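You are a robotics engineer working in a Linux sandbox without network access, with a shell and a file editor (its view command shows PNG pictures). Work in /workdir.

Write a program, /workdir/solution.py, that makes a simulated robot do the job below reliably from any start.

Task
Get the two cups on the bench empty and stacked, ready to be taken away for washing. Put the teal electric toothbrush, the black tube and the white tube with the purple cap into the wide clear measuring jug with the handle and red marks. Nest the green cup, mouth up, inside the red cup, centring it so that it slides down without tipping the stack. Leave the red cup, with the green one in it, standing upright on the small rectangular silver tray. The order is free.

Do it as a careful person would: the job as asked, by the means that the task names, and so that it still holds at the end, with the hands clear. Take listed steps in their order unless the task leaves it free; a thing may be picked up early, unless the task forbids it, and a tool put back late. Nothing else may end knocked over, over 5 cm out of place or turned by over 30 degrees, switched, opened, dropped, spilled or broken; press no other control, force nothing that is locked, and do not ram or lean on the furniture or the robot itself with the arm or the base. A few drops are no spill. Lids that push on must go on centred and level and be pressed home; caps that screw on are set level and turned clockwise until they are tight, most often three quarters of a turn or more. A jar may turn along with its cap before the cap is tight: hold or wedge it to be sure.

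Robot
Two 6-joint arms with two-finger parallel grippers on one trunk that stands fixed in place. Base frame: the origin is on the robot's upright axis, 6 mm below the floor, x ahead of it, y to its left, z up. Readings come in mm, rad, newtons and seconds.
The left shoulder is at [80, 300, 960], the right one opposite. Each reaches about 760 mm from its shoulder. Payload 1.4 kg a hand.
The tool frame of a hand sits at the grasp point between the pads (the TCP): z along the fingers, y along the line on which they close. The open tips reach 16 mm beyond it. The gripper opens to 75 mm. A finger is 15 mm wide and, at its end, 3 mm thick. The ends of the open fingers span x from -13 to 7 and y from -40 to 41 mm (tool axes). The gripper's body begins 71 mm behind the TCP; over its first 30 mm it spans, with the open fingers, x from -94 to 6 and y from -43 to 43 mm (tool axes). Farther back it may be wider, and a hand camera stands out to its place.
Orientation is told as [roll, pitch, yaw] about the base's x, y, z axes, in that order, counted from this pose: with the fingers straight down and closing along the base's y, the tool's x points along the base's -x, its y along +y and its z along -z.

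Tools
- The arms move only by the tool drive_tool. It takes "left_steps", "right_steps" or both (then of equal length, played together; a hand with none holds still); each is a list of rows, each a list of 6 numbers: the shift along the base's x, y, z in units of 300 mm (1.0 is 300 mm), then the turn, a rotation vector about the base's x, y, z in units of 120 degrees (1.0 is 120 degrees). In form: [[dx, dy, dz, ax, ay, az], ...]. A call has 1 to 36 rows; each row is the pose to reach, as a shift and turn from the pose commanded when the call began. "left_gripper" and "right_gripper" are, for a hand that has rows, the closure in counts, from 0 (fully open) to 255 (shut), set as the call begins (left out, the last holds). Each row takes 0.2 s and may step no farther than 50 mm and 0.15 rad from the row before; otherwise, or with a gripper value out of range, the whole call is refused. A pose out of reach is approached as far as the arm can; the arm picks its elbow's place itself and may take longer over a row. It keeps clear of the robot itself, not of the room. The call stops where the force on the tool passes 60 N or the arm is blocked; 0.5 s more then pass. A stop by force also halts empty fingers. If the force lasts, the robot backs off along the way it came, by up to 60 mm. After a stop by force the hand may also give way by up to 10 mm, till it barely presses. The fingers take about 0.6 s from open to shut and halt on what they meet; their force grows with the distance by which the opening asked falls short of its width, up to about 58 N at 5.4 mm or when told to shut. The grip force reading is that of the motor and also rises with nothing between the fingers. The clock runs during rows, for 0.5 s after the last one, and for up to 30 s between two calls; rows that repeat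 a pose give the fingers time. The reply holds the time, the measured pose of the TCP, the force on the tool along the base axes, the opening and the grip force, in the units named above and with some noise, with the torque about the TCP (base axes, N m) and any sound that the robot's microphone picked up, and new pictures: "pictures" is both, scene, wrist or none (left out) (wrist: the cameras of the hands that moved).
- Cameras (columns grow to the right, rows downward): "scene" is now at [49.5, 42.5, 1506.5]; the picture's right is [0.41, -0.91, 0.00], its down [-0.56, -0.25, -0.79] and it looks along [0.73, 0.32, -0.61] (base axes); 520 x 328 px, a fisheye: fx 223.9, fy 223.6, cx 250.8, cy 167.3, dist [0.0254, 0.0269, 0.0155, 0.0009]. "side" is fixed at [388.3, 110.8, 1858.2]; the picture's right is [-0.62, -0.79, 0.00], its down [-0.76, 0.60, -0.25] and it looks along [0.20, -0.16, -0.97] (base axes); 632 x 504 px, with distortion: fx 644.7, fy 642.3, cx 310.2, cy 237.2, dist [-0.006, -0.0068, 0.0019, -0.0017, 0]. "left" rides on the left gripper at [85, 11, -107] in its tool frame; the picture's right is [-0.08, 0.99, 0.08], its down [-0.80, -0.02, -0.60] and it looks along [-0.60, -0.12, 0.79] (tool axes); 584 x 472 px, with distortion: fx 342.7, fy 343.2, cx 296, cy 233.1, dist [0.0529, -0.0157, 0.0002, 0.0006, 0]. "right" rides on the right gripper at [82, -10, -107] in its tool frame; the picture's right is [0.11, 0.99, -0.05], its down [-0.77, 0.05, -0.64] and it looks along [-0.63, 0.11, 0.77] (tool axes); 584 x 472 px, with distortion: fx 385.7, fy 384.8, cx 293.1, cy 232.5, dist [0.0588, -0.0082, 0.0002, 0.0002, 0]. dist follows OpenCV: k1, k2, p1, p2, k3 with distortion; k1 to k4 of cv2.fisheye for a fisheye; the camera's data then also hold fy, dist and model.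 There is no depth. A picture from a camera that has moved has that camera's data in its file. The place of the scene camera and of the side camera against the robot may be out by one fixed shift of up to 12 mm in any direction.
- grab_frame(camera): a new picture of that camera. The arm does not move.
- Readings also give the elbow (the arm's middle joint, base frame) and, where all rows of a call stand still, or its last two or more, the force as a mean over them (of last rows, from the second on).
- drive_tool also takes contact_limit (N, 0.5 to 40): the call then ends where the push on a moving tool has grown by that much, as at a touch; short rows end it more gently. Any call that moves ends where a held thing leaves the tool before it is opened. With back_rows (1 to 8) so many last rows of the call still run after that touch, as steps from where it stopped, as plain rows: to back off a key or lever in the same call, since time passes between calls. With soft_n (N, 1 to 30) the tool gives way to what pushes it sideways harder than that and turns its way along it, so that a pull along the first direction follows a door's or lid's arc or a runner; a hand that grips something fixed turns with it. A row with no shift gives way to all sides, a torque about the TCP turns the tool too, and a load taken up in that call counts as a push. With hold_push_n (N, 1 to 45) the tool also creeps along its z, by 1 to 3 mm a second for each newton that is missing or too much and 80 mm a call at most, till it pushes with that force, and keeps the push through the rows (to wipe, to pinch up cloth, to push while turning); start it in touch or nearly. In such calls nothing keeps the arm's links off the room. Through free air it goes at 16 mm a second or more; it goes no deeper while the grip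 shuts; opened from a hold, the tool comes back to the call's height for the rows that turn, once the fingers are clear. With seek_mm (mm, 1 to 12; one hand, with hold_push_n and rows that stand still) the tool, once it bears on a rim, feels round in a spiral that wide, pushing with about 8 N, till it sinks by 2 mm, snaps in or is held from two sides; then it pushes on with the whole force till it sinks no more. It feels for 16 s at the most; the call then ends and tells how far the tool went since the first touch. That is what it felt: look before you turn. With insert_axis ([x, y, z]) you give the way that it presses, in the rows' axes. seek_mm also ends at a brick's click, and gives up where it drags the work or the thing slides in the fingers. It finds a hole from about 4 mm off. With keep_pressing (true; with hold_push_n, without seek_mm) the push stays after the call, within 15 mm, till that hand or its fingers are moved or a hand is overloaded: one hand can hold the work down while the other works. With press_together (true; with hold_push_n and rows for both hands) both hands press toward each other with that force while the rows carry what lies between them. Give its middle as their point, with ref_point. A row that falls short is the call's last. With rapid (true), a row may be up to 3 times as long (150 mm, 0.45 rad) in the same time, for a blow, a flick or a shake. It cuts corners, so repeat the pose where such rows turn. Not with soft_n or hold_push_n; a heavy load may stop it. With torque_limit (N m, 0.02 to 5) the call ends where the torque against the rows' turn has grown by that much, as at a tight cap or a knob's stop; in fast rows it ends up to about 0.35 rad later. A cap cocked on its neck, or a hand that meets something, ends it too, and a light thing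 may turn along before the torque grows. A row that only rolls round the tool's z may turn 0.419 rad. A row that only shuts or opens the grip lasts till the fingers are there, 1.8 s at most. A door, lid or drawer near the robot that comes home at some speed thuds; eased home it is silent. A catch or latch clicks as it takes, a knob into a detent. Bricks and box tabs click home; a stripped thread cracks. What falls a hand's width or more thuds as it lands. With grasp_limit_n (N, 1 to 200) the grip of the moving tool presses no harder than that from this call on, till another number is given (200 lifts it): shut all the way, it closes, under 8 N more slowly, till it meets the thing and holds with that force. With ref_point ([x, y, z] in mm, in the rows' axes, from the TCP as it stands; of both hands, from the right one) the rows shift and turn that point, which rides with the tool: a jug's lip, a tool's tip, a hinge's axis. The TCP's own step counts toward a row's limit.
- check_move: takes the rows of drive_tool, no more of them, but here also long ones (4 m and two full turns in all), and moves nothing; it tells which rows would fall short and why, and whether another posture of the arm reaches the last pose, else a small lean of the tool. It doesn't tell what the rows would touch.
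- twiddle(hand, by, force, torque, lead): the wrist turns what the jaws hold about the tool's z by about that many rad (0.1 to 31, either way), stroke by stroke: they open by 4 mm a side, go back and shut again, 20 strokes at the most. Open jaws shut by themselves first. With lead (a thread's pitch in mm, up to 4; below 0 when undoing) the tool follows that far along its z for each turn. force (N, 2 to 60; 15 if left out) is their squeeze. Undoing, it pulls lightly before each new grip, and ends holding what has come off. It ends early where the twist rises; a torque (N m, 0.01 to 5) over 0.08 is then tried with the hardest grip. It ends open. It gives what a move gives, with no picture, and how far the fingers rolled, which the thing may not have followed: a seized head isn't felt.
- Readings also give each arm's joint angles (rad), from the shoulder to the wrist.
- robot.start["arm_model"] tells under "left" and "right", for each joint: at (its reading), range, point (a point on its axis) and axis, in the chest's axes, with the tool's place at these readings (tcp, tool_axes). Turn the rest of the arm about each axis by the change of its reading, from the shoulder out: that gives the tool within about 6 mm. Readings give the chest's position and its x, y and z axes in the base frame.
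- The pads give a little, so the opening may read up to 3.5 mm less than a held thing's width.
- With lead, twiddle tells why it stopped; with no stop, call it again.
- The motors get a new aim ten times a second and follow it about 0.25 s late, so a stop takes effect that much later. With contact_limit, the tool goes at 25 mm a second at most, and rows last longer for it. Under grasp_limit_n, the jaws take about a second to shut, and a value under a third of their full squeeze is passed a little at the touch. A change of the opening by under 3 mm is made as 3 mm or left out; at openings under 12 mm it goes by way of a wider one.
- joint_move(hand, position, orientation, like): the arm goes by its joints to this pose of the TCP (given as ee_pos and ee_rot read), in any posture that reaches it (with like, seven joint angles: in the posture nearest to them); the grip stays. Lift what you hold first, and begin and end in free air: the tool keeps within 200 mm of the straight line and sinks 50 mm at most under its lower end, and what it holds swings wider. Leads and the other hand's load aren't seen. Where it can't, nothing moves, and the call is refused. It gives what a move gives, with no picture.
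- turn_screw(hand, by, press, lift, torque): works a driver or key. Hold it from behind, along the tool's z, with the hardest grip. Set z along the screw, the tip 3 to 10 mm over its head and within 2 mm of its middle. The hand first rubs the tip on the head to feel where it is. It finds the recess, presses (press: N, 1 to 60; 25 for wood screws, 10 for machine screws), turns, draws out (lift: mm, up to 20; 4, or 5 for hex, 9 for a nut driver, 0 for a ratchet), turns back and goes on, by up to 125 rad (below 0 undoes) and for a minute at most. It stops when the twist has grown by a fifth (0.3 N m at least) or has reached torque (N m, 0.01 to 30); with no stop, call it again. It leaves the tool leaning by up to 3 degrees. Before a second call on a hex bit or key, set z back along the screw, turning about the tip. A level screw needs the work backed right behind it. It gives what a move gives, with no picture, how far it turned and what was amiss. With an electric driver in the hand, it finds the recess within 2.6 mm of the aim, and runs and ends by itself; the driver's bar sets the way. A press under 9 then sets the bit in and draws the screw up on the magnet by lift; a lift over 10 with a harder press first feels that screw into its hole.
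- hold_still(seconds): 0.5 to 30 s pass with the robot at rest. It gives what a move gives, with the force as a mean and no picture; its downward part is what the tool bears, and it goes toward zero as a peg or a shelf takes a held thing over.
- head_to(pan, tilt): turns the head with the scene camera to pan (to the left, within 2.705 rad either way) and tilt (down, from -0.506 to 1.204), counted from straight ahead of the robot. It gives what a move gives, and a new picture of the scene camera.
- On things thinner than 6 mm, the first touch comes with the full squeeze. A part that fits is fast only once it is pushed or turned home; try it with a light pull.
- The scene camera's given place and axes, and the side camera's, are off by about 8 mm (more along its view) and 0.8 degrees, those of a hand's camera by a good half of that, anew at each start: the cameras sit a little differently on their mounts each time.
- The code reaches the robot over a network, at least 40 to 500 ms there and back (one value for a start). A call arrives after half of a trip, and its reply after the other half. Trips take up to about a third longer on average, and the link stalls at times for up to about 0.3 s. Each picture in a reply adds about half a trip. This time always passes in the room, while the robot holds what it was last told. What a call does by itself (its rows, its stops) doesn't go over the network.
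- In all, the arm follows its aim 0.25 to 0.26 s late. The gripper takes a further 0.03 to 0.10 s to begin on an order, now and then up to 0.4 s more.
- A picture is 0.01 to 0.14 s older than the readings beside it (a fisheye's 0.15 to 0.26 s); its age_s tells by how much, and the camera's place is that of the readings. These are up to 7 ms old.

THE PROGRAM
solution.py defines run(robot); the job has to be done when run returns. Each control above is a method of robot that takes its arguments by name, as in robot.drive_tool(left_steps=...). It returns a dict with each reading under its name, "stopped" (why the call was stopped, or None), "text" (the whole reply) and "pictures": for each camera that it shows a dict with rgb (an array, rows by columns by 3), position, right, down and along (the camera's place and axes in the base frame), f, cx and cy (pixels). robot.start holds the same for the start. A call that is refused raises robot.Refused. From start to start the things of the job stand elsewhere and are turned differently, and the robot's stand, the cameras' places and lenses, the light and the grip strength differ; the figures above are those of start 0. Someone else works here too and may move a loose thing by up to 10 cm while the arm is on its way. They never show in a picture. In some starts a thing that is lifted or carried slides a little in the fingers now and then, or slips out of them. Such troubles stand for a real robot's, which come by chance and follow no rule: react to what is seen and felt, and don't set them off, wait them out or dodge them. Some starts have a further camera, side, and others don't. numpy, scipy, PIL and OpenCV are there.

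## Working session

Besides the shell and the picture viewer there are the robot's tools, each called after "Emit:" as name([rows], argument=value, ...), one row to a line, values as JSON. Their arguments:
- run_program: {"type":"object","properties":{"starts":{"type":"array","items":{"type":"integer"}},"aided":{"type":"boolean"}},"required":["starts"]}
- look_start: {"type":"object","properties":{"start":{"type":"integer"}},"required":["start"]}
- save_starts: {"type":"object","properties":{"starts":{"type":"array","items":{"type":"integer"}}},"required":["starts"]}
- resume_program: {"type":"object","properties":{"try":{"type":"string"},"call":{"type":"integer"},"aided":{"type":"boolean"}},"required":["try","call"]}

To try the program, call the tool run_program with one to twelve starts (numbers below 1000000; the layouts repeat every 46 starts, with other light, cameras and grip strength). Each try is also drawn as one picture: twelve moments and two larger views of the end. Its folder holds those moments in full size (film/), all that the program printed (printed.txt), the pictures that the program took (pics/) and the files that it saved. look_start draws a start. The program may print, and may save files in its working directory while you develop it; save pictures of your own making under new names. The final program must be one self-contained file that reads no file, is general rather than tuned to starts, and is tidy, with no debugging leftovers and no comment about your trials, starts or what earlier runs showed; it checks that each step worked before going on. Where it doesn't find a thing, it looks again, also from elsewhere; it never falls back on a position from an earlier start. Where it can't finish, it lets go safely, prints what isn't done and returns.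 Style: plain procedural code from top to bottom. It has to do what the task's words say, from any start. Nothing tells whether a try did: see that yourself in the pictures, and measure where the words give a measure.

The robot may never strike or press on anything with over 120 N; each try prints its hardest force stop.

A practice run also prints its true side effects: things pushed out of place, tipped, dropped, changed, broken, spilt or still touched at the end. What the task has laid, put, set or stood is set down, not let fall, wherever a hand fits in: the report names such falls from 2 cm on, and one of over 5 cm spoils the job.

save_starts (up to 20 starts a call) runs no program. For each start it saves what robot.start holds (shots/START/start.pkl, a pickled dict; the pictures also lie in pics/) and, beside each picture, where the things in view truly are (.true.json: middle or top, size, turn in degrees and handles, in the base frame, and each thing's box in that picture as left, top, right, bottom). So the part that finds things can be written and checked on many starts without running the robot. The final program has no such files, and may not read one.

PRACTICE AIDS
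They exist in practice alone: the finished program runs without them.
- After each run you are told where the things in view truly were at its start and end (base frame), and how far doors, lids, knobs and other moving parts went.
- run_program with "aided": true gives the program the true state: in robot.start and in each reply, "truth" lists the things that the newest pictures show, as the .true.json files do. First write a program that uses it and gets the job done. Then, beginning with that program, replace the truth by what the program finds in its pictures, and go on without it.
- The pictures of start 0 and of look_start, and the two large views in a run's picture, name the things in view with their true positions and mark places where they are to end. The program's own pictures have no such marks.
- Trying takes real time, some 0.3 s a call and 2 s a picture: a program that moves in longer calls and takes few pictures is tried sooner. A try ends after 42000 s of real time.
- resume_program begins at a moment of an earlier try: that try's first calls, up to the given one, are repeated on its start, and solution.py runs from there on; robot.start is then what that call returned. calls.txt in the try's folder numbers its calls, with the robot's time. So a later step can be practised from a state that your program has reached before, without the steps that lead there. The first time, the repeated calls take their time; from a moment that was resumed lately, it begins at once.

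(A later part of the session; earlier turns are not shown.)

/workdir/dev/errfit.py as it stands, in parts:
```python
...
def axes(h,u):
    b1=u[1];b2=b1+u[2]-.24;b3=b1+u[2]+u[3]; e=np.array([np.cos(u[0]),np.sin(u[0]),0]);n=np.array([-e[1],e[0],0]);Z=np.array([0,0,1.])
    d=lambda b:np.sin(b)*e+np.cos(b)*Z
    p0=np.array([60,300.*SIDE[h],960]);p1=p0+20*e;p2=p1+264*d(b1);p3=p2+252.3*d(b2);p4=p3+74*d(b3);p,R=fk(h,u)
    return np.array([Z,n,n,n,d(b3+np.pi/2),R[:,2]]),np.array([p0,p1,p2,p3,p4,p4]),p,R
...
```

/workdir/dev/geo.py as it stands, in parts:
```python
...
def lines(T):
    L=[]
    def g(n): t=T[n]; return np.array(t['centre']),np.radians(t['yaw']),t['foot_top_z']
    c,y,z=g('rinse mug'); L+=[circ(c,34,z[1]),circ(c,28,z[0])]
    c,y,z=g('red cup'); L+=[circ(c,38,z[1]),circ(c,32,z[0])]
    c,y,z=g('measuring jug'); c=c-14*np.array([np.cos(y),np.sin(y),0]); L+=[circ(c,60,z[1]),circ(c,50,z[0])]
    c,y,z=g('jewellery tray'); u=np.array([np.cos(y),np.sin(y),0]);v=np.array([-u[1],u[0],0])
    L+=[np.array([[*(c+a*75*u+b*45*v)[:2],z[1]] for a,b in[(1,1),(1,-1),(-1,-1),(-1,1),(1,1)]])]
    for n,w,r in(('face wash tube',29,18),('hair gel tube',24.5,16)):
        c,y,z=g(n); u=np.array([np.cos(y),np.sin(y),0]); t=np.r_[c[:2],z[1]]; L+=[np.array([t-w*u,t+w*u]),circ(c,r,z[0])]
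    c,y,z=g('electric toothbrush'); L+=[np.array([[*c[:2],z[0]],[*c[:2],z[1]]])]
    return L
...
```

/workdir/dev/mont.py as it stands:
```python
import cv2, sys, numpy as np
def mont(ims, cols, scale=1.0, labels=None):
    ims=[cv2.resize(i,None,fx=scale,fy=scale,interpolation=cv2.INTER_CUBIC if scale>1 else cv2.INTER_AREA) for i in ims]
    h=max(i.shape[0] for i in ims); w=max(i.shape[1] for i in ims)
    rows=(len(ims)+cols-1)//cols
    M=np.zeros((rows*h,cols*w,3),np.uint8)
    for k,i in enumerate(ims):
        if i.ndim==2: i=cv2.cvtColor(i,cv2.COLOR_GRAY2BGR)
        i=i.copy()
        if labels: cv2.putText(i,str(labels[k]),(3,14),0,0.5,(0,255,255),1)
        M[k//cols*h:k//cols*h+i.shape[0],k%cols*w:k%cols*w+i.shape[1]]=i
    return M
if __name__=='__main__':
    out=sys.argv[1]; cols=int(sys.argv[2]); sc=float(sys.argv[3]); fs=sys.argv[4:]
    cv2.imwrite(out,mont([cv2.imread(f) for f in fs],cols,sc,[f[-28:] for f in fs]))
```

View /tmp/a.png

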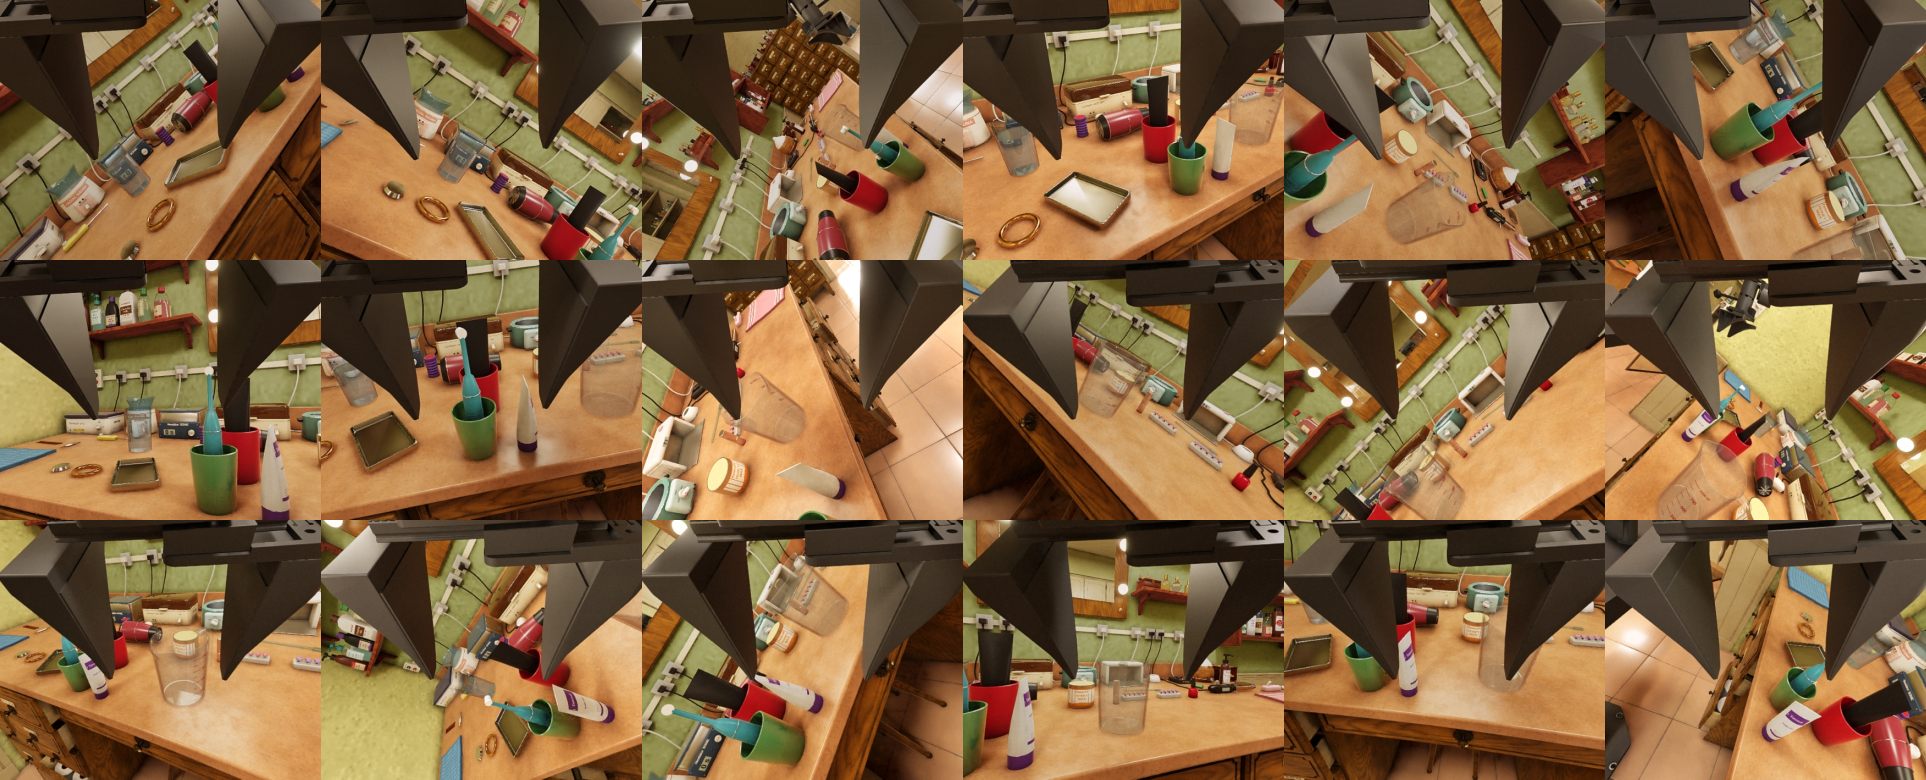

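```bash
mkdir -p /workdir/parts && cd /workdir/parts && cat > 1_head.py <<'E'
"""Put the toothbrush and both tubes into the jug, then stack the two cups on the tray.

The hand cameras first survey the bench. That calibrates both arms and locates the things, by fitting
their outlines to the pictures. Then one arm moves a thing at a time while the other arm watches.

Lengths are in mm. A pose is a 4 x 4 matrix in the base frame; a thing's origin is the middle of its foot.
"""
import itertools

import cv2
import numpy as np
from scipy.spatial.transform import Rotation

# ---------------------------------------------------------------- the robot

HANDS = {"left": 1, "right": -1}
OTHER = {"left": "right", "right": "left"}
UPPER_ARM, FOREARM, WRIST_LINK, ELBOW_ZERO = 264.0, 252.3, 74.0, 0.24
WRIST_TO_TCP = np.array([44.0, 0.0, 166.4])
JOINT_LOW = np.array([-2.0, -1.5, 0.45, -1.535, -1.535, -2.055])
JOINT_HIGH = np.array([2.0, 2.0, 2.9, 1.535, 1.535, 2.055])
FRICTION = np.radians([0.17, 0.4, 0.45, 0.45, 0.3, 0.28])  # how far each joint trails its command
BACKLASH = np.radians([0.14, 0.03, 0.01, 0.02, 0.045, 0.03])  # how far each link trails its motor
FULL_GAP = 75.0

# Poses of the left hand (x, y, z, heading, pitch from straight down, roll); the right hand mirrors them.
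RAISED = (310, 300, 990, 0, 0, 0)
HOME = (365, 290, 1085, -25, 25, 0)
SURVEY = [(320, 380, 1000, 10, 50, 50), (330, 450, 1040, -40, 55, -50), (490, 400, 1200, -35, 58, 68), HOME,
          (430, 100, 1160, -80, 57, -85), (330, 20, 1000, -30, 55, -85), (310, 60, 1010, 25, 52, 0),
          (350, 80, 1050, 5, 22, 10), (390, 70, 1110, -15, 37, 85)]

# Convex pieces of a finger, as corners (x, z, thickness) in the tool frame.
FINGER = [[(4, 16, 3), (-6, 16, 3), (5, -5, 5), (-23, -5, 5)],
          [(5, -5, 5), (-23, -5, 5), (5, -54, 22), (-70, -54, 22)],
          [(5, -53, 24), (-92, -53, 24), (5, -67, 24), (-92, -67, 24)]]

# ---------------------------------------------------------------- the things

BRUSH, BLACK, WHITE = "toothbrush", "black tube", "white tube"
RED, GREEN, JUG, HANDLE, TRAY = "red cup", "green cup", "jug", "jug handle", "tray"
COLOURS = ["red", "green", "teal", "black", "white", "purple"]

# Cross-sections from the foot up: height, half length, half width, colour above that height.
SECTIONS = {
    GREEN: [(0, 29, 29, "green"), (85, 34, 34, None)],
    RED: [(0, 35, 35, "red"), (95, 38, 38, None)],
    BRUSH: [(0, 14, 14, "teal"), (103, 13.5, 13.5, "teal"), (130, 7.5, 7.5, "teal"), (137, 3.7, 3.7, "teal"),
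            (193, 3, 3, "white"), (196, 6, 6, "white"), (206, 6, 6, None)],
    BLACK: [(0, 19, 19, "black"), (25, 20.5, 20.5, "black"), (190, 29, 0.7, None)],
    WHITE: [(0, 16.5, 16.5, "purple"), (17, 16.5, 16.5, "white"), (125, 24, 0.7, None)],
    JUG: [(0, 47.5, 47.5, None), (145, 55, 55, None)],
    HANDLE: [(20, 6.5, 10, None), (125, 6.5, 10, None)],
    TRAY: [(0, 73, 43, None), (16, 75, 45, None)],
}
HANDLE_REACH = 88.0
WALL, FLOOR = 3.0, {GREEN: 5.0, RED: 5.0, JUG: 5.0, TRAY: 3.0}
SEARCH_AREA = (420, 820, -520, 460)
BENCH_HEIGHTS = range(780, 870, 10)

arms = {}  # per hand: its readings, its commanded pose, its calibration and what it holds
poses = {}  # per thing: where it was last seen
room = {}  # the height of the bench and its front edge


# ---------------------------------------------------------------- poses

def shift(offset):
    offset = np.asarray(offset, float)
    pose = np.tile(np.eye(4), offset.shape[:-1] + (1, 1))
    pose[..., :3, 3] = offset
    return pose


def turn(axis, angle):
    i, j = {"x": (1, 2), "y": (2, 0), "z": (0, 1)}[axis]
    pose = np.tile(np.eye(4), np.shape(angle) + (1, 1))
    pose[..., i, i] = pose[..., j, j] = np.cos(angle)
    pose[..., j, i] = np.sin(angle)
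    pose[..., i, j] = -np.sin(angle)
    return pose


def apply(pose, points):
    return points @ np.swapaxes(pose[..., :3, :3], -1, -2) + pose[..., None, :3, 3]


def nudged(pose, step):
    """The pose turned about its own origin by step[:3] and shifted by step[3:], in base axes."""
    moved = shift(pose[:3, 3] + step[3:6])
    moved[:3, :3] = Rotation.from_rotvec(step[:3]).as_matrix() @ pose[:3, :3]
    return moved


def step_between(start, end):
    return np.r_[Rotation.from_matrix(end[:3, :3] @ start[:3, :3].T).as_rotvec(), end[:3, 3] - start[:3, 3]]


def norm(vectors):
    return np.linalg.norm(vectors, axis=-1)


def unit(vectors):
    return vectors / (norm(vectors)[..., None] + 1e-9)


def distance(pose, other):
    return norm(pose[..., :3, 3] - other[..., :3, 3])


def tilt(pose):
    return np.degrees(np.arccos(np.clip(pose[..., 2, 2], -1, 1)))


def pointing(heading, pitch, roll=0.0):
    """A tool attitude, from angles in degrees."""
    return turn("z", np.radians(heading)) @ turn("y", np.pi - np.radians(pitch)) @ turn("z", np.radians(roll))


# ---------------------------------------------------------------- kinematics

def chain(hand, joints):
    """Shoulder, elbow, end of the forearm and wrist centre, and the pose of the tool."""
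    q = np.moveaxis(joints, -1, 0)
    out = np.stack([np.cos(q[0]), np.sin(q[0]), 0 * q[0]], -1)
    points = [[60, 300 * HANDS[hand], 960] + 20 * out]
    slopes = [q[1], q[1] + q[2] - ELBOW_ZERO, q[1] + q[2] + q[3]]
    for length, slope in zip((UPPER_ARM, FOREARM, WRIST_LINK), slopes):
        slope = np.asarray(slope)[..., None]
        points.append(points[-1] + length * (np.sin(slope) * out + np.cos(slope) * [0, 0, 1]))
    attitude = turn("z", q[0]) @ turn("y", slopes[2]) @ turn("x", q[4]) @ turn("z", q[5])
    return np.stack(points, -2), shift(points[-1]) @ attitude @ shift(WRIST_TO_TCP)


def forward(hand, joints):
    return chain(hand, joints)[1]


def inverse(hand, pose):
    """Joints for a tool pose. Out of reach, the elbow comes out straighter than its limit."""
    wrist = (pose @ shift(-WRIST_TO_TCP))[..., :3, 3] - [60, 300 * HANDS[hand], 960]
    heading = np.arctan2(wrist[..., 1], wrist[..., 0])
    local = turn("z", -heading) @ pose
    slope = np.arctan2(local[..., 0, 2], local[..., 2, 2]) % (2 * np.pi)
    out = np.hypot(wrist[..., 0], wrist[..., 1]) - 20 - WRIST_LINK * np.sin(slope)
    up = wrist[..., 2] - WRIST_LINK * np.cos(slope)
    bend = np.arccos(np.clip((out ** 2 + up ** 2 - UPPER_ARM ** 2 - FOREARM ** 2) / (2 * UPPER_ARM * FOREARM), -1, 1))
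    shoulder = np.arctan2(out, up) - np.arctan2(FOREARM * np.sin(bend), UPPER_ARM + FOREARM * np.cos(bend))
    return np.stack([heading, shoulder, bend + ELBOW_ZERO, slope - shoulder - bend - ELBOW_ZERO,
                     -np.arcsin(np.clip(local[..., 1, 2], -1, 1)), np.arctan2(local[..., 1, 0], local[..., 1, 1])], -1)


def joint_room(joints):
    return np.minimum(joints - JOINT_LOW, JOINT_HIGH - joints).min(-1)


def joint_error(hand, joints):
    """True minus read joint angles: the calibrated offsets, and the sag under the arm's own weight."""
    slope = joints[..., 1:4].sum(-1)
    sag = np.zeros(joints.shape)
    sag[..., 1] = 0.32 * np.sin(joints[..., 1])
    sag[..., 3] = 0.43 * np.sin(slope)
    sag[..., 4] = 0.5 * np.cos(slope) * np.sin(joints[..., 4])
    return arms[hand]["errors"][:6] + np.radians(sag)


def tool_at(hand, joints, way=0):
    """The true tool pose at these readings; way is the direction in which each joint moved last."""
    return forward(hand, joints + joint_error(hand, joints) - BACKLASH * way)


def tool_now(hand):
    return tool_at(hand, arms[hand]["joints"], arms[hand]["way"])


def joints_for(hand, pose):
    """The readings at which the tool truly has this pose."""
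    joints = inverse(hand, pose)
    return joints - joint_error(hand, joints)


def posture(hand, named):
    x, y, z, heading, pitch, roll = named
    side = HANDS[hand]
    return inverse(hand, shift([x, side * y, z]) @ pointing(side * heading, pitch, side * roll))


E
cat > 2_shapes.py <<'E'
# ---------------------------------------------------------------- shapes

def height(name):
    return SECTIONS[name][-1][0]


def half_axes(name, z):
    heights, lengths, widths, _ = zip(*SECTIONS[name])
    return np.interp(z, heights, lengths), np.interp(z, heights, widths)


def colour_at(name, z):
    """Index into COLOURS, or -1 for clear and shiny things."""
    colour = [section[3] for section in SECTIONS[name][:-1] if section[0] <= max(z, SECTIONS[name][0][0])][-1]
    return COLOURS.index(colour) if colour else -1


def ring(name, z, count=48):
    """Points round a thing's cross-section."""
    length, width = half_axes(name, z)
    angle = np.arange(count) * 2 * np.pi / count
    x, y = np.cos(angle), np.sin(angle)
    squareness = (np.abs(x) ** 16 + np.abs(y) ** 16) ** (1 / 16) if name == TRAY else 1
    return np.c_[length * x / squareness, width * y / squareness, np.full(count, z)]


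def build_edges(name):
    """The edges of a thing's mesh: middle, vector, normals of the two faces, colour, and whether on the rim."""
    heights = [section[0] for section in SECTIONS[name]]
    levels = np.unique(np.concatenate([np.linspace(a, b, 2 + int((b - a) / 6)) for a, b in zip(heights, heights[1:])]))
    rings = [ring(name, z) for z in levels]
    grid = np.array([rings[0] * [0, 0, 1]] + rings + [rings[-1] * [0, 0, 1]])
    ahead = np.roll(grid, -1, 1)
    faces = unit(np.cross(ahead[1:] - grid[:-1], grid[1:] - ahead[:-1]))
    upright = (grid[1:-2], grid[2:-1], faces[1:-1], np.roll(faces, 1, 1)[1:-1])
    level = (grid[1:-1], ahead[1:-1], faces[:-1], faces[1:])
    start, end, face, other = (np.concatenate(pair).reshape(-1, 3) for pair in zip(upright, level))
    middle = (start + end) / 2
    return {"middle": middle, "vector": end - start, "face": face, "other": other,
            "colour": np.array([colour_at(name, z) for z in middle[:, 2]]), "rim": middle[:, 2] == heights[-1]}


EDGES = {name: build_edges(name) for name in SECTIONS}


def outline(name, pose, eye):
    """A thing's outline as seen from the eye: points, outward normals, tangents and colours."""
    edges = EDGES[name]
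    sight = edges["middle"] - (eye - pose[:3, 3]) @ pose[:3, :3]
    shown = (sight * edges["face"]).sum(1) * (sight * edges["other"]).sum(1) < 0
    if name in (JUG, TRAY):
        shown |= edges["rim"]
    normals = unit(np.cross(sight[shown], edges["vector"][shown]))
    normals *= np.sign((normals * (edges["face"] + edges["other"])[shown]).sum(1))[:, None]
    return (apply(pose, edges["middle"][shown]), normals @ pose[:3, :3].T,
            edges["vector"][shown] @ pose[:3, :3].T, edges["colour"][shown])


def box(xs, ys, zs):
    return np.array(list(itertools.product(xs, ys, zs)), float)


def hand_pieces(gap):
    """Convex pieces in the tool frame: the fingers, the plate, the motors, the camera's stalk and the camera."""
    fingers = [np.array([(x, side * (gap / 2 + y), z) for x, z, thick in piece for y in (0, thick)])
               for piece in FINGER for side in (1, -1)]
    return fingers + [box((-94, 6), (-44, 44), (-85, -66)), box((-85, -17), (-31, 31), (-195, -85)),
                      box((-17, 70), (-10, 10), (-124, -112)), box((60, 91), (-22, 22), (-131, -101))]


def arm_pieces(hand, joints, gap):
    """Convex pieces of the whole arm in the base frame."""
    points, tool = chain(hand, joints + joint_error(hand, joints))
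    ball = 45 * unit(box((-1, 0, 1), (-1, 0, 1), (-1, 0, 1)))
    return [apply(tool, piece) for piece in hand_pieces(gap)] + [np.r_[a + ball, b + ball]
                                                                 for a, b in zip(points, points[1:])]


def gap_to(name, pose, points):
    """Distance from points to a thing's material, below zero within it."""
    x, y, z = np.moveaxis((points - pose[:3, 3]) @ pose[:3, :3], -1, 0)
    length, width = half_axes(name, z)
    if name == TRAY:
        side = np.maximum(np.abs(x) - length, np.abs(y) - width)
    elif name == HANDLE:
        side, z = np.maximum(np.abs(x + 13) - 21, np.abs(y) - 12), z - 12
    else:
        side = np.hypot(np.maximum(np.abs(x) - (length - width), 0), y) - width
    ends = np.maximum(z - height(name), -z)
    gap = np.where((side > 0) & (ends > 0), np.hypot(side, ends), np.maximum(side, ends))
    if name in FLOOR:
        gap = np.maximum(gap, np.minimum(-side - WALL, z - FLOOR[name]))
    return gap


E
cat > 3_pictures.py <<'E'
# ---------------------------------------------------------------- pictures

def make_view(hand, picture):
    """A hand camera's picture, with the state of both arms when it was taken."""
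    told = shift(picture["position"])
    told[:3, :3] = Rotation.from_matrix(np.array([picture[k] for k in ("right", "down", "along")]).T).as_matrix()
    return {"hand": hand, "rgb": np.ascontiguousarray(picture["rgb"], np.uint8),
            "lens": np.array([[picture["f"], 0, picture["cx"]], [0, picture.get("fy", picture["f"]), picture["cy"]],
                              [0, 0, 1]], float),
            "dist": np.array(picture.get("dist", np.zeros(5)), float),
            "mount": np.linalg.inv(forward(hand, arms[hand]["joints"])) @ told,
            "way": arms[hand]["way"], "arms": {h: (arm["joints"], arm["gap"]) for h, arm in arms.items()}}


def camera_pose(view):
    hand = view["hand"]
    return tool_at(hand, view["arms"][hand][0], view["way"]) @ nudged(view["mount"], arms[hand]["errors"][6:])


def project(view, points):
    """Pixels and depths of points in the base frame."""
    x, y, depth = np.moveaxis((points - view["pose"][:3, 3]) @ view["pose"][:3, :3], -1, 0)
    x, y = x / np.maximum(depth, 5), y / np.maximum(depth, 5)
    k1, k2, p1, p2, k3 = view["dist"]
    r2 = np.minimum(x * x + y * y, 2)
    radial = 1 + r2 * (k1 + r2 * (k2 + r2 * k3)) + 2 * (p1 * y + p2 * x)
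    (fx, _, cx), (_, fy, cy), _ = view["lens"]
    return np.stack([cx + fx * (x * radial + p2 * r2), cy + fy * (y * radial + p1 * r2)], -1), depth


def sample(image, pixels):
    """Image values at a two-dimensional array of pixels; zero outside the image."""
    return cv2.remap(image, pixels.astype(np.float32), None, cv2.INTER_LINEAR)


def draw_depth(view, depth_map, pieces):
    """The depth map with these convex pieces drawn in, each at its mean depth."""
    drawn = np.full(depth_map.shape, 1e4, np.float32)
    for pixels, depth in sorted((project(view, piece) for piece in pieces), key=lambda shown: -shown[1].mean()):
        if depth.min() > 10:
            hull = cv2.convexHull(np.int32(pixels.round()))
            cv2.fillConvexPoly(drawn, hull, depth.mean())
            cv2.polylines(drawn, [hull], True, depth.mean(), 5)
    return np.minimum(depth_map, drawn)


def cover(view, name):
    """Depth map of all that may hide the named thing: the arms and the other opaque things."""
    pieces = [apply(pose, np.r_[ring(other, low[0], 16), ring(other, high[0], 16)])
              for other, pose in poses.items() if other not in (name, JUG, HANDLE, TRAY)
              for low, high in zip(SECTIONS[other], SECTIONS[other][1:])]
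    return draw_depth(view, view["depth"], pieces)


def in_sight(depth_map, pixels, depth):
    rows, columns = depth_map.shape
    x, y = np.moveaxis(np.int32(pixels.round()), -1, 0)
    inside = (depth > 30) & (x > 2) & (y > 2) & (x < columns - 3) & (y < rows - 3)
    return inside & (depth < depth_map[y * inside, x * inside] - 15)


def ramp(value, low, high):
    return np.clip((value - low) / (high - low), 0, 1)


def white_balance(views):
    """Channel gains that make the brightest unclipped parts of these pictures grey."""
    pixels = np.concatenate([view["rgb"][::4, ::4].reshape(-1, 3) for view in views])
    pixels = pixels[pixels.max(1) < 250]
    white = pixels[pixels.min(1) >= np.percentile(pixels.min(1), 98)].mean(0)
    return np.float32(white.mean() / white)


def develop(view):
    """Add to a view its true camera pose, its colour maps, its edge map and the depth map of the arms."""
    hand = view["hand"]
    view["pose"] = camera_pose(view)
    image = cv2.GaussianBlur(np.float32(view["rgb"]), (0, 0), 0.7) * arms[hand]["gains"]
    hue, saturation, value = cv2.split(cv2.cvtColor(image / 255, cv2.COLOR_RGB2HSV))

    def near(middle, width):
        return ramp(np.abs((hue - middle + 180) % 360 - 180), width + 5, width - 5)

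    vivid = ramp(saturation, 0.15, 0.28) * ramp(saturation * value, 0.03, 0.07)
    view["colours"] = np.uint8(255 * np.stack([
        near(357, 17) * ramp(saturation, 0.5, 0.7) * vivid, near(105, 50) * vivid, near(187, 32) * vivid,
        ramp(value, 0.42, 0.26) * ramp(saturation * value, 0.18, 0.1),
        ramp(saturation, 0.3, 0.15) * ramp(value, 0.4, 0.55), near(300, 42) * vivid], -1))

    # Edge strength against its surroundings, with the edge's direction as a doubled angle.
    dx, dy = (cv2.Scharr(image, -1, *order, scale=1 / 32) for order in ((1, 0), (0, 1)))
    xx, xy, yy = (cv2.GaussianBlur((a * b).mean(2), (0, 0), 0.7) for a, b in ((dx, dx), (dx, dy), (dy, dy)))
    scale = cv2.dilate(xx + yy, np.ones((5, 5))) + 2 + 2 * np.percentile(xx + yy, 30)
    view["edges"] = np.stack([(xx - yy) / scale, 2 * xy / scale], -1).astype(np.float32)

    pieces = arm_pieces(hand, *view["arms"][hand])[:7] + arm_pieces(OTHER[hand], *view["arms"][OTHER[hand]])
    view["depth"] = draw_depth(view, np.full(image.shape[:2], 1e4, np.float32), pieces)
    return view


def doubled(direction):
    """Cosine and sine of twice the angle of a direction, which is the same for its opposite."""
    x, y = np.moveaxis(unit(direction), -1, 0)
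    return np.stack([x * x - y * y, 2 * x * y], -1)


def match_features(views):
    """Features seen in two views: the numbers of both views, and both rays in the cameras' frames."""
    sift = cv2.SIFT_create(contrastThreshold=0.02, enable_precise_upscale=True)
    rays, looks = [], []
    for view in views:
        points, look = sift.detectAndCompute(cv2.cvtColor(view["rgb"], cv2.COLOR_RGB2GRAY), None)
        flat = cv2.undistortPoints(np.array([[point.pt] for point in points]), view["lens"], view["dist"])[:, 0]
        rays.append(unit(np.c_[flat, np.ones(len(flat))]))
        looks.append(np.sqrt(look / look.sum(1, keepdims=True)))
    matches = []
    for i, j in itertools.combinations(range(len(views)), 2):
        unlike = 1 - looks[i] @ looks[j].T
        best = unlike.argmin(1)
        first, second = np.partition(unlike, 1, 1)[:, :2].T
        mutual = unlike.argmin(0)[best] == np.arange(len(best))
        on_gripper = norm(rays[i] - rays[j][best]) < 0.006
        good = mutual & (first < 0.6 * second) & ~on_gripper
        matches.append((np.full(good.sum(), i), np.full(good.sum(), j), rays[i][good], rays[j][best[good]]))
    return [np.concatenate(column) for column in zip(*matches)]


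def calibrate(views):
    """Find the joint offsets and camera mounts at which the rays of matched features meet. Tells how many do."""
    first, second, first_rays, second_rays = match_features(views)
    spread = np.array([0.025, 0.012, 0.012, 0.035, 0.035, 0.05, 0.005, 0.005, 0.005, 3, 3, 3])

    def misses(guess):
        arms["left"]["errors"], arms["right"]["errors"] = guess.reshape(2, -1) * spread
        cameras = np.array([camera_pose(view) for view in views])
        a = np.einsum("nij,nj->ni", cameras[first, :3, :3], first_rays)
        b = np.einsum("nij,nj->ni", cameras[second, :3, :3], second_rays)
        baseline = cameras[first, :3, 3] - cameras[second, :3, 3]
        plane = np.cross(a, baseline)
        return views[0]["lens"][0, 0] * (plane * b).sum(1) / np.hypot(norm(plane), norm(np.cross(b, baseline)))

    guess = np.zeros(2 * len(spread))
    identity = np.eye(len(guess))
    for pixels in (40, 30, 20, 15, 12, 8, 5, 3, 2, 1.5, 1, 1, 0.7, 0.7, 0.7, 0.7, 0.7, 0.7):
        miss = misses(guess)
        slopes = np.array([(misses(guess + 1e-3 * axis) - miss) / 1e-3 for axis in identity])
        weighted = slopes / (1 + (miss / pixels) ** 2) ** 1.5 / max(pixels, 1) ** 2
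        guess -= np.linalg.solve(weighted @ slopes.T + identity, weighted @ miss + guess)
    return (np.abs(misses(guess)) < 1).sum()


E
cat > 4_find.py <<'E'
# ---------------------------------------------------------------- finding things

def measure_outline(name, pose, view, depth_map, reach):
    """Seek the true edge across each visible outline point, about reach mm either way.

    Gives the points, their normals, the mm to the edge, its weight, and the visible and the matching length.
    """
    points, normals, tangents, colours = outline(name, pose, view["pose"][:3, 3])
    (pixels, outward, along), depths = project(view, np.array([points, points + normals, points + tangents]))
    seen = in_sight(depth_map, pixels, depths[0])
    if seen.sum() < 6:
        return None
    outward, along, pixels, colours = (outward - pixels)[seen], (along - pixels)[seen], pixels[seen], colours[seen]
    pixel = 1 / np.median(norm(outward))
    reach = max(reach, 1.3 * pixel)
    offsets = np.linspace(-2.5, 2.5, 2 * int(3.5 * reach / pixel) + 1) * reach
    line = pixels[:, None] + offsets[:, None] * outward[:, None]
    strength = np.maximum(-(sample(view["edges"], line) * doubled(along)[:, None]).sum(-1), 0)
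    if colours[0] >= 0:
        beside = 2.5 * unit(outward)[:, None]
        within, beyond = (sample(view["colours"], line + side * beside)[np.arange(len(line)), :, colours] / 255
                          for side in (-1, 1))
        strength *= np.sqrt((0.1 + 0.9 * within) * (1 - 0.7 * beyond))
    belief = strength ** 3 * np.exp(-0.5 * (offsets / reach) ** 2) + 1e-6
    offset = belief @ offsets / belief.sum(1)
    variance = belief @ offsets ** 2 / belief.sum(1) - offset ** 2
    length = norm(along) * pixel
    weight = np.minimum(length / 6, 1) * ramp(belief.max(1), 0, 0.3) / (variance + pixel ** 2)
    on_edge = strength[:, np.abs(offsets) <= pixel].max(1)
    return points[seen], normals[seen], offset, weight, length.sum(), length @ on_edge


def fit(name, start, views, freedom, reach=6.0):
    """Fit a thing's outline to the views; freedom is how far (degrees, mm) it is expected to turn and shift.

    Each view may be off by a small shift of its own. Gives the pose, and a score from 0 to 1.
    """
    views = [view for view in views if measure_outline(name, start, view, view["depth"], 0)]
    depth_maps = [cover(view, name) for view in views]
    slack = [0.3 + distance(view["pose"], start) / 500 for view in views]
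    stiffness = 1 / np.r_[np.radians(freedom[:3]), freedom[3:], np.repeat(slack, 3)] ** 2
    state = np.zeros(len(stiffness))
    for stage in (1, 0.8, 0.6, 0.45, 0.3, 0.2, 0.1, 0):
        pose = nudged(start, state)
        matrix, vector, visible, matching = np.diag(stiffness), -stiffness * state, 0, 0
        for k, (view, depth_map) in enumerate(zip(views, depth_maps)):
            own = slice(6 + 3 * k, 9 + 3 * k)
            found = measure_outline(name, shift(state[own]) @ pose, view, depth_map, stage * reach)
            if found:
                points, normals, offset, weight, length, matched = found
                slopes = np.zeros((len(points), len(state)))
                slopes[:, :3] = np.cross(points - pose[:3, 3], normals)
                slopes[:, 3:6] = slopes[:, own] = normals
                matrix += slopes.T * weight @ slopes
                vector += slopes.T * weight @ offset
                visible, matching = visible + length, matching + matched
        state += np.linalg.solve(matrix, vector)
    return nudged(start, state), matching / (visible + 40)


def slice_evidence(views, depth_maps, grid):
    """Over a level grid of points: the mean colour maps and the mean edge, turned into the grid's plane."""
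    total, count = np.zeros(grid.shape[:2] + (len(COLOURS) + 2,), np.float32), np.ones(grid.shape[:2])
    for view, depth_map in zip(views, depth_maps):
        pixels, depth = project(view, grid)
        seen = in_sight(depth_map, pixels, depth)
        edge = sample(cv2.GaussianBlur(view["edges"], (0, 0), 1), pixels)[seen]
        angle = np.arctan2(edge[:, 1], edge[:, 0]) / 2
        normal = np.c_[np.cos(angle), np.sin(angle)]
        normal = np.stack([(np.gradient(pixels, axis=k)[seen] * normal).sum(1) for k in (0, 1)], -1)
        total[seen] += np.c_[sample(view["colours"], pixels)[seen] / 255, norm(edge)[:, None] * doubled(normal)]
        count += seen
    return total / np.float32(count[..., None])


def probes(name, attitude):
    """Points of a thing so turned, each with the evidence expected there: its colours, and edges on its top."""
    channels = np.eye(len(COLOURS) + 2)
    found = []
    if tilt(attitude) < 1 and name != BRUSH:
        rim = apply(attitude, ring(name, height(name), 32))
        edges = -doubled((np.roll(rim, 1, 0) - np.roll(rim, -1, 0))[:, :2]) @ channels[-2:]
        found += list(zip(rim, edges / len(rim)))
    if colour_at(name, 0) >= 0:
        for z in np.array([0.07, 0.35, 0.6, 0.9]) * height(name):
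            colour, (length, width) = channels[colour_at(name, z)], half_axes(name, z)
            middle = (attitude @ [0, 0, z, 1])[:3]
            for side in ([1, 0, 0], [-1, 0, 0], [0, 1, 0], [0, -1, 0]):
                found.append((middle + 0.7 * width * np.array(side), colour / 16))
                found.append((middle + (length + 12) * np.array(side), -colour / 24))
    return found


def search(name, views, attitudes, area, count=4):
    """The likeliest poses of a thing in the area, with one of these attitudes (which include its height)."""
    cell, border = 2.5, 90 if tilt(attitudes[0]) > 1 else 36
    xs, ys = (np.arange(low - cell * border, high + cell * border, cell) for low, high in (area[:2], area[2:]))
    depth_maps = [cover(view, name) for view in views]
    slices = {}
    scores = np.zeros((len(attitudes), len(xs) - 2 * border, len(ys) - 2 * border), np.float32)
    for score, attitude in zip(scores, attitudes):
        for point, expected in probes(name, attitude):
            z = round(point[2])
            if z not in slices:
                grid = np.stack(np.meshgrid(xs, ys, [z], indexing="ij"), -1)[:, :, 0]
                slices[z] = np.moveaxis(slice_evidence(views, depth_maps, grid), -1, 0).copy()
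            i, j = border + np.int32(np.round(point[:2] / cell))
            for k in np.flatnonzero(expected):
                score += expected[k] * slices[z][k, i:i + score.shape[0], j:j + score.shape[1]]
    found = []
    for _ in range(count):
        k, i, j = np.unravel_index(scores.argmax(), scores.shape)
        found.append((scores[k, i, j], shift([xs[i + border], ys[j + border], 0]) @ attitudes[k]))
        scores[:, max(i - 5, 0):i + 6, max(j - 5, 0):j + 6] = -1
    return [pose for score, pose in found if score >= 0.6 * found[0][0]]


def standing(name, z):
    """The attitudes in which a thing can stand at this height."""
    step = {TRAY: 4, BLACK: 15, WHITE: 15}.get(name, 180)
    return shift([0, 0, z]) @ turn("z", np.radians(np.arange(0, 180, step)))


def best_fit(name, starts, views, freedom):
    return max((fit(name, start, views, freedom) for start in starts), key=lambda result: result[1], default=(None, 0))


def find_handle(views):
    """The pose of the jug's handle: where, round the jug, its outline matches best."""
    depth_maps = [cover(view, HANDLE) for view in views]

    def score(pose):
        found = [measure_outline(HANDLE, pose, view, depth_map, 0) for view, depth_map in zip(views, depth_maps)]
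        return sum(one[5] for one in found if one) / (200 + sum(one[4] for one in found if one))

    return max(poses[JUG] @ turn("z", np.radians(np.arange(0, 360, 1.5))) @ shift([HANDLE_REACH, 0, 0]), key=score)


E
cat > /workdir/dev/off.py <<'E'
import sys,glob,time,pickle,os
sys.path.insert(0,'/workdir/dev')
from mont import mont
exec(compile(''.join(open(f).read() for f in sorted(glob.glob('/workdir/parts/*.py'))),'sol','exec'))
np.set_printoptions(precision=1,suppress=True,linewidth=180)
TN={BRUSH:'electric toothbrush',BLACK:'face wash tube',WHITE:'hair gel tube',GREEN:'rinse mug',RED:'red cup',JUG:'measuring jug',TRAY:'jewellery tray'}
RUNS=['runs/006_start0']+[f'runs/005_start{s}' for s in(1,2,3,4,5,7,13,17,24,29,34)]
def true_poses(T):
    P={}
    for n,k in TN.items():
        t=T[k];P[n]=shift([*t['centre'][:2],t['foot_top_z'][0]])@turn('z',np.radians(t['yaw']))
    P[JUG]=P[JUG]@shift([-14,0,0]);P[HANDLE]=P[JUG]@shift([HANDLE_REACH,0,0]);return P
def rd(r):
    for h in HANDS:
        p=shift(r[h+'_ee_pos']);p[:3,:3]=Rotation.from_euler('xyz',r[h+'_ee_rot']).as_matrix()@np.diag([-1,1,-1])
        q=r[h+'_joint angles'];s=HANDS[h];u=np.array([-s*q[0],q[1],q[3],q[4],-s*(q[5]-np.pi/2),-s*q[6]]) if os.environ.get('JQ') else inverse(h,p)
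        a=arms.setdefault(h,dict(joints=u,way=np.zeros(6),errors=np.zeros(12)))
        a.update(way=np.where(abs(u-a['joints'])>.006,np.sign(u-a['joints']),a['way']),joints=u,gap=r[h+'_finger_gap'])
def survey_views(path,dev=True):
    L=pickle.load(open(path+'/log.pkl','rb'));arms.clear();poses.clear();V=[]
    for t,r in L:
        if 'left_ee_pos' in r: rd(r)
        if t[0]=='survey': V+=[make_view(h,c) for h,c in r['pictures'].items()]
    f=path+'/cal2.pkl'
    if not os.path.exists(f): calibrate(V);pickle.dump({h:arms[h]['errors'] for h in HANDS},open(f,'wb'))
    for h,e in pickle.load(open(f,'rb')).items(): arms[h]['errors']=e;arms[h]['gains']=white_balance([v for v in V if v['hand']==h])
    return [develop(v) for v in V] if dev else V,true_poses({t['name']:t for _,r in L for t in r.get('truth',[])})
def draw(v,P,s=2,crop=None,size=150):
    im=cv2.resize(v['rgb'][...,::-1],None,fx=s,fy=s,interpolation=cv2.INTER_CUBIC)
    for n,p in P.items():
        px,d=project(v,outline(n,p,v['pose'][:3,3])[0]);ok=in_sight(cover(v,n),px,d)
        for q,o in zip(px,ok):
            if abs(q).max()<2000: cv2.circle(im,np.int32(((q+.5)*s-.5)*16),12,(255,255,0) if o else (255,0,255),-1,cv2.LINE_AA,4)
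    if crop is not None:
        c=project(v,crop)[0]*s;up=project(v,crop+[0,0,5])[0]*s-c;k=size/200*v['lens'][0,0]*s/project(v,crop)[1]*200/300
        M=cv2.getRotationMatrix2D(tuple(c),np.degrees(np.arctan2(up[0],-up[1])),1/k);M[:,2]+=150-c
        return cv2.warpAffine(im,M,(300,300),flags=cv2.INTER_CUBIC)
    return im[::-1,::-1].copy()
E
cd /workdir; cat > /tmp/t.py <<'E'
exec(open('dev/off.py').read())
for path in RUNS:
    t=time.time();V,P=survey_views(path);o=[];t1=time.time()
    for n in (GREEN,RED,BLACK,BRUSH,WHITE,JUG,TRAY):
        C=search(n,V,standing(n,P[n][2,3]),SEARCH_AREA);F=sorted([fit(n,c,V,[.3,.3,20,20,20,5]) for c in C],key=lambda r:-r[1]);poses[n]=F[0][0]
        e=step_between(P[n],F[0][0]);sec=max([s for p,s in F if distance(p,F[0][0])>8],default=0)
        o.append(f"{n[:3]} {e[3]:4.1f},{e[4]:4.1f},{e[5]:4.1f}"+(f" {(np.degrees(e[2])+90)%180-90:2.0f}" if n in(BLACK,WHITE,TRAY) else '')+f" [{F[0][1]*100:.0f}/{sec*100:2.0f}]")
    t2=time.time();H=find_handle(V)
    print(path[14:].ljust(2),' '.join(o),round(distance(H,P[HANDLE])),np.diff([t,t1,t2,time.time()]).round())
    if path==RUNS[0]: cv2.imwrite('/tmp/a.png',mont([draw(V[k],{**poses,HANDLE:H},1.6) for k in(7,16)],2))
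E
python3 /tmp/t.py
```

```text
0  gre  0.5,-6.2,-5.9 [40/ 0] red -3.5,-7.1,-6.9 [54/ 0] bla -0.5,-7.3,-8.5 -1 [63/31] too -2.3,-6.5,-0.1 [56/ 0] whi -3.8,-4.2,-3.8 -0 [52/ 0] jug 40.7,243.7,-3.7 [27/26] tra -5.9,-7.4,-8.0 -0 [60/55] 246 [ 5. 11.  1.]
1  gre  9.7,-4.0,-8.7 [36/ 0] red  7.0,-5.6,-9.1 [50/ 0] bla 11.5,-7.1,-10.3 -12 [51/ 0] too  9.3,-3.8,-4.5 [58/ 0] whi  6.6,-4.9,-6.1  5 [56/17] jug 169.0,362.8, 0.5 [27/24] tra  8.6,-4.2,-8.5 -1 [64/ 0] 486 [ 6. 12.  1.]
2  gre -3.1,-7.8,-9.2 [35/ 0] red -7.0,-10.6,-11.8 [52/37] bla -2.3,-11.0,-12.6 -1 [53/ 0] too -5.5,-8.7,-3.2 [55/ 0] whi -8.4,-9.6,-7.3  0 [49/12] jug -109.7,345.5, 0.1 [21/20] tra -10.5,-8.5,-12.5 -2 [60/47] 295 [ 5. 11.  1.]
3  gre  0.3,17.1,-6.4 [32/ 0] red -0.8,20.0,-7.2 [44/ 0] bla  0.8,21.5,-8.0  1 [57/ 0] too -1.4,16.8,-1.1 [54/ 0] whi  2.0,15.6,-3.1 -2 [58/ 0] jug  3.7,21.3,-2.8 [45/17] tra -13.2,21.5,-8.7 -0 [59/57] 23 [ 4. 10.  1.]
4  gre -0.5,12.7,-7.4 [36/ 0] red -2.2,16.2,-8.8 [50/ 0] bla  0.0,16.7,-9.7  1 [60/ 0] too -1.4,12.9,-2.7 [53/ 0] whi  0.6,13.5,-4.6 -1 [54/ 0] jug -49.9,366.5, 2.0 [25/24] tra -10.6,15.7,-10.1  1 [60/52] 313 [ 4. 10.  1.]
5  gre -5.8,-17.0,-3.7 [33/ 0] red -7.4,-21.7,-4.9 [50/ 0] bla -6.2,-21.4,-4.4 -3 [61/ 0] too -6.5,-16.9, 1.0 [56/ 0] whi -10.6,-16.6,-2.1 -6 [48/ 0] jug -18.6,-18.2,-3.1 [47/24] tra -2.1,-20.1,-5.5 -2 [59/52] 56 [4. 9. 1.]
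7  gre -8.7, 6.0, 0.2 [33/ 0] red -10.9, 6.2,-0.3 [56/ 0] bla -9.4, 6.4,-2.0  0 [61/ 0] too -10.5, 6.1, 4.7 [57/ 0] whi -9.0, 6.8, 1.7 -1 [56/ 0] jug -8.5, 6.9, 2.1 [47/29] tra -14.7, 5.0,-1.6  0 [65/ 0] 74 [ 4. 10.  1.]
13 gre  6.9,13.3,-11.3 [34/30] red  7.2,17.3,-14.9 [45/ 0] bla  5.0,24.3,-15.5 -65 [32/27] too  6.1,13.4,-8.2 [56/ 0] whi  6.7,13.0,-8.3  2 [61/ 0] jug -99.8,-164.9, 1.6 [21/20] tra -1.1,13.9,-12.8  0 [58/51] 213 [ 4. 11.  1.]
17 gre -12.2,11.3,-8.8 [37/ 0] red -14.8,14.7,-11.2 [56/ 0] bla -12.0,15.3,-12.3  0 [60/ 9] too -13.4,11.0,-5.1 [56/ 0] whi -9.0,11.4,-6.4  2 [56/ 0] jug 139.3,239.3,-5.6 [22/20] tra -39.0, 0.8,-5.6 -0 [54/44] 235 [ 4. 10.  1.]
24 gre -3.7, 5.4,-5.1 [37/ 0] red -5.2, 6.8,-7.2 [58/ 0] bla -3.1, 6.0,-8.3  0 [63/ 0] too -4.9, 4.9,-0.6 [57/ 0] whi -4.1, 5.2,-3.7  2 [48/ 0] jug -103.8,-146.7,-1.0 [25/23] tra -8.9, 5.3,-6.3  0 [58/49] 267 [ 4. 10.  1.]
29 gre -8.5,-7.5,-4.6 [29/ 0] red -12.7,-10.4,-5.2 [55/ 0] bla -9.4,-9.1,-6.6 -1 [64/12] too -10.0,-7.2, 0.2 [57/ 0] whi -13.4,-8.0,-1.4 -1 [70/ 0] jug -18.0,-5.9,-2.4 [46/32] tra -6.1,-1.7,-7.3 -2 [61/39] 14 [ 4. 10.  1.]
34 gre -0.6,-3.8,-2.8 [35/ 0] red -2.1,-7.4,-5.7 [53/ 0] bla -0.3,-7.8,-7.5 -0 [63/ 0] too -1.8,-4.7, 1.4 [55/ 0] whi -4.1,-5.7,-3.5  3 [50/ 0] jug -9.1,-2.2, 0.2 [47/30] tra -3.6,-13.4,-10.1 -1 [54/48] 12 [4. 9. 1.]
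```

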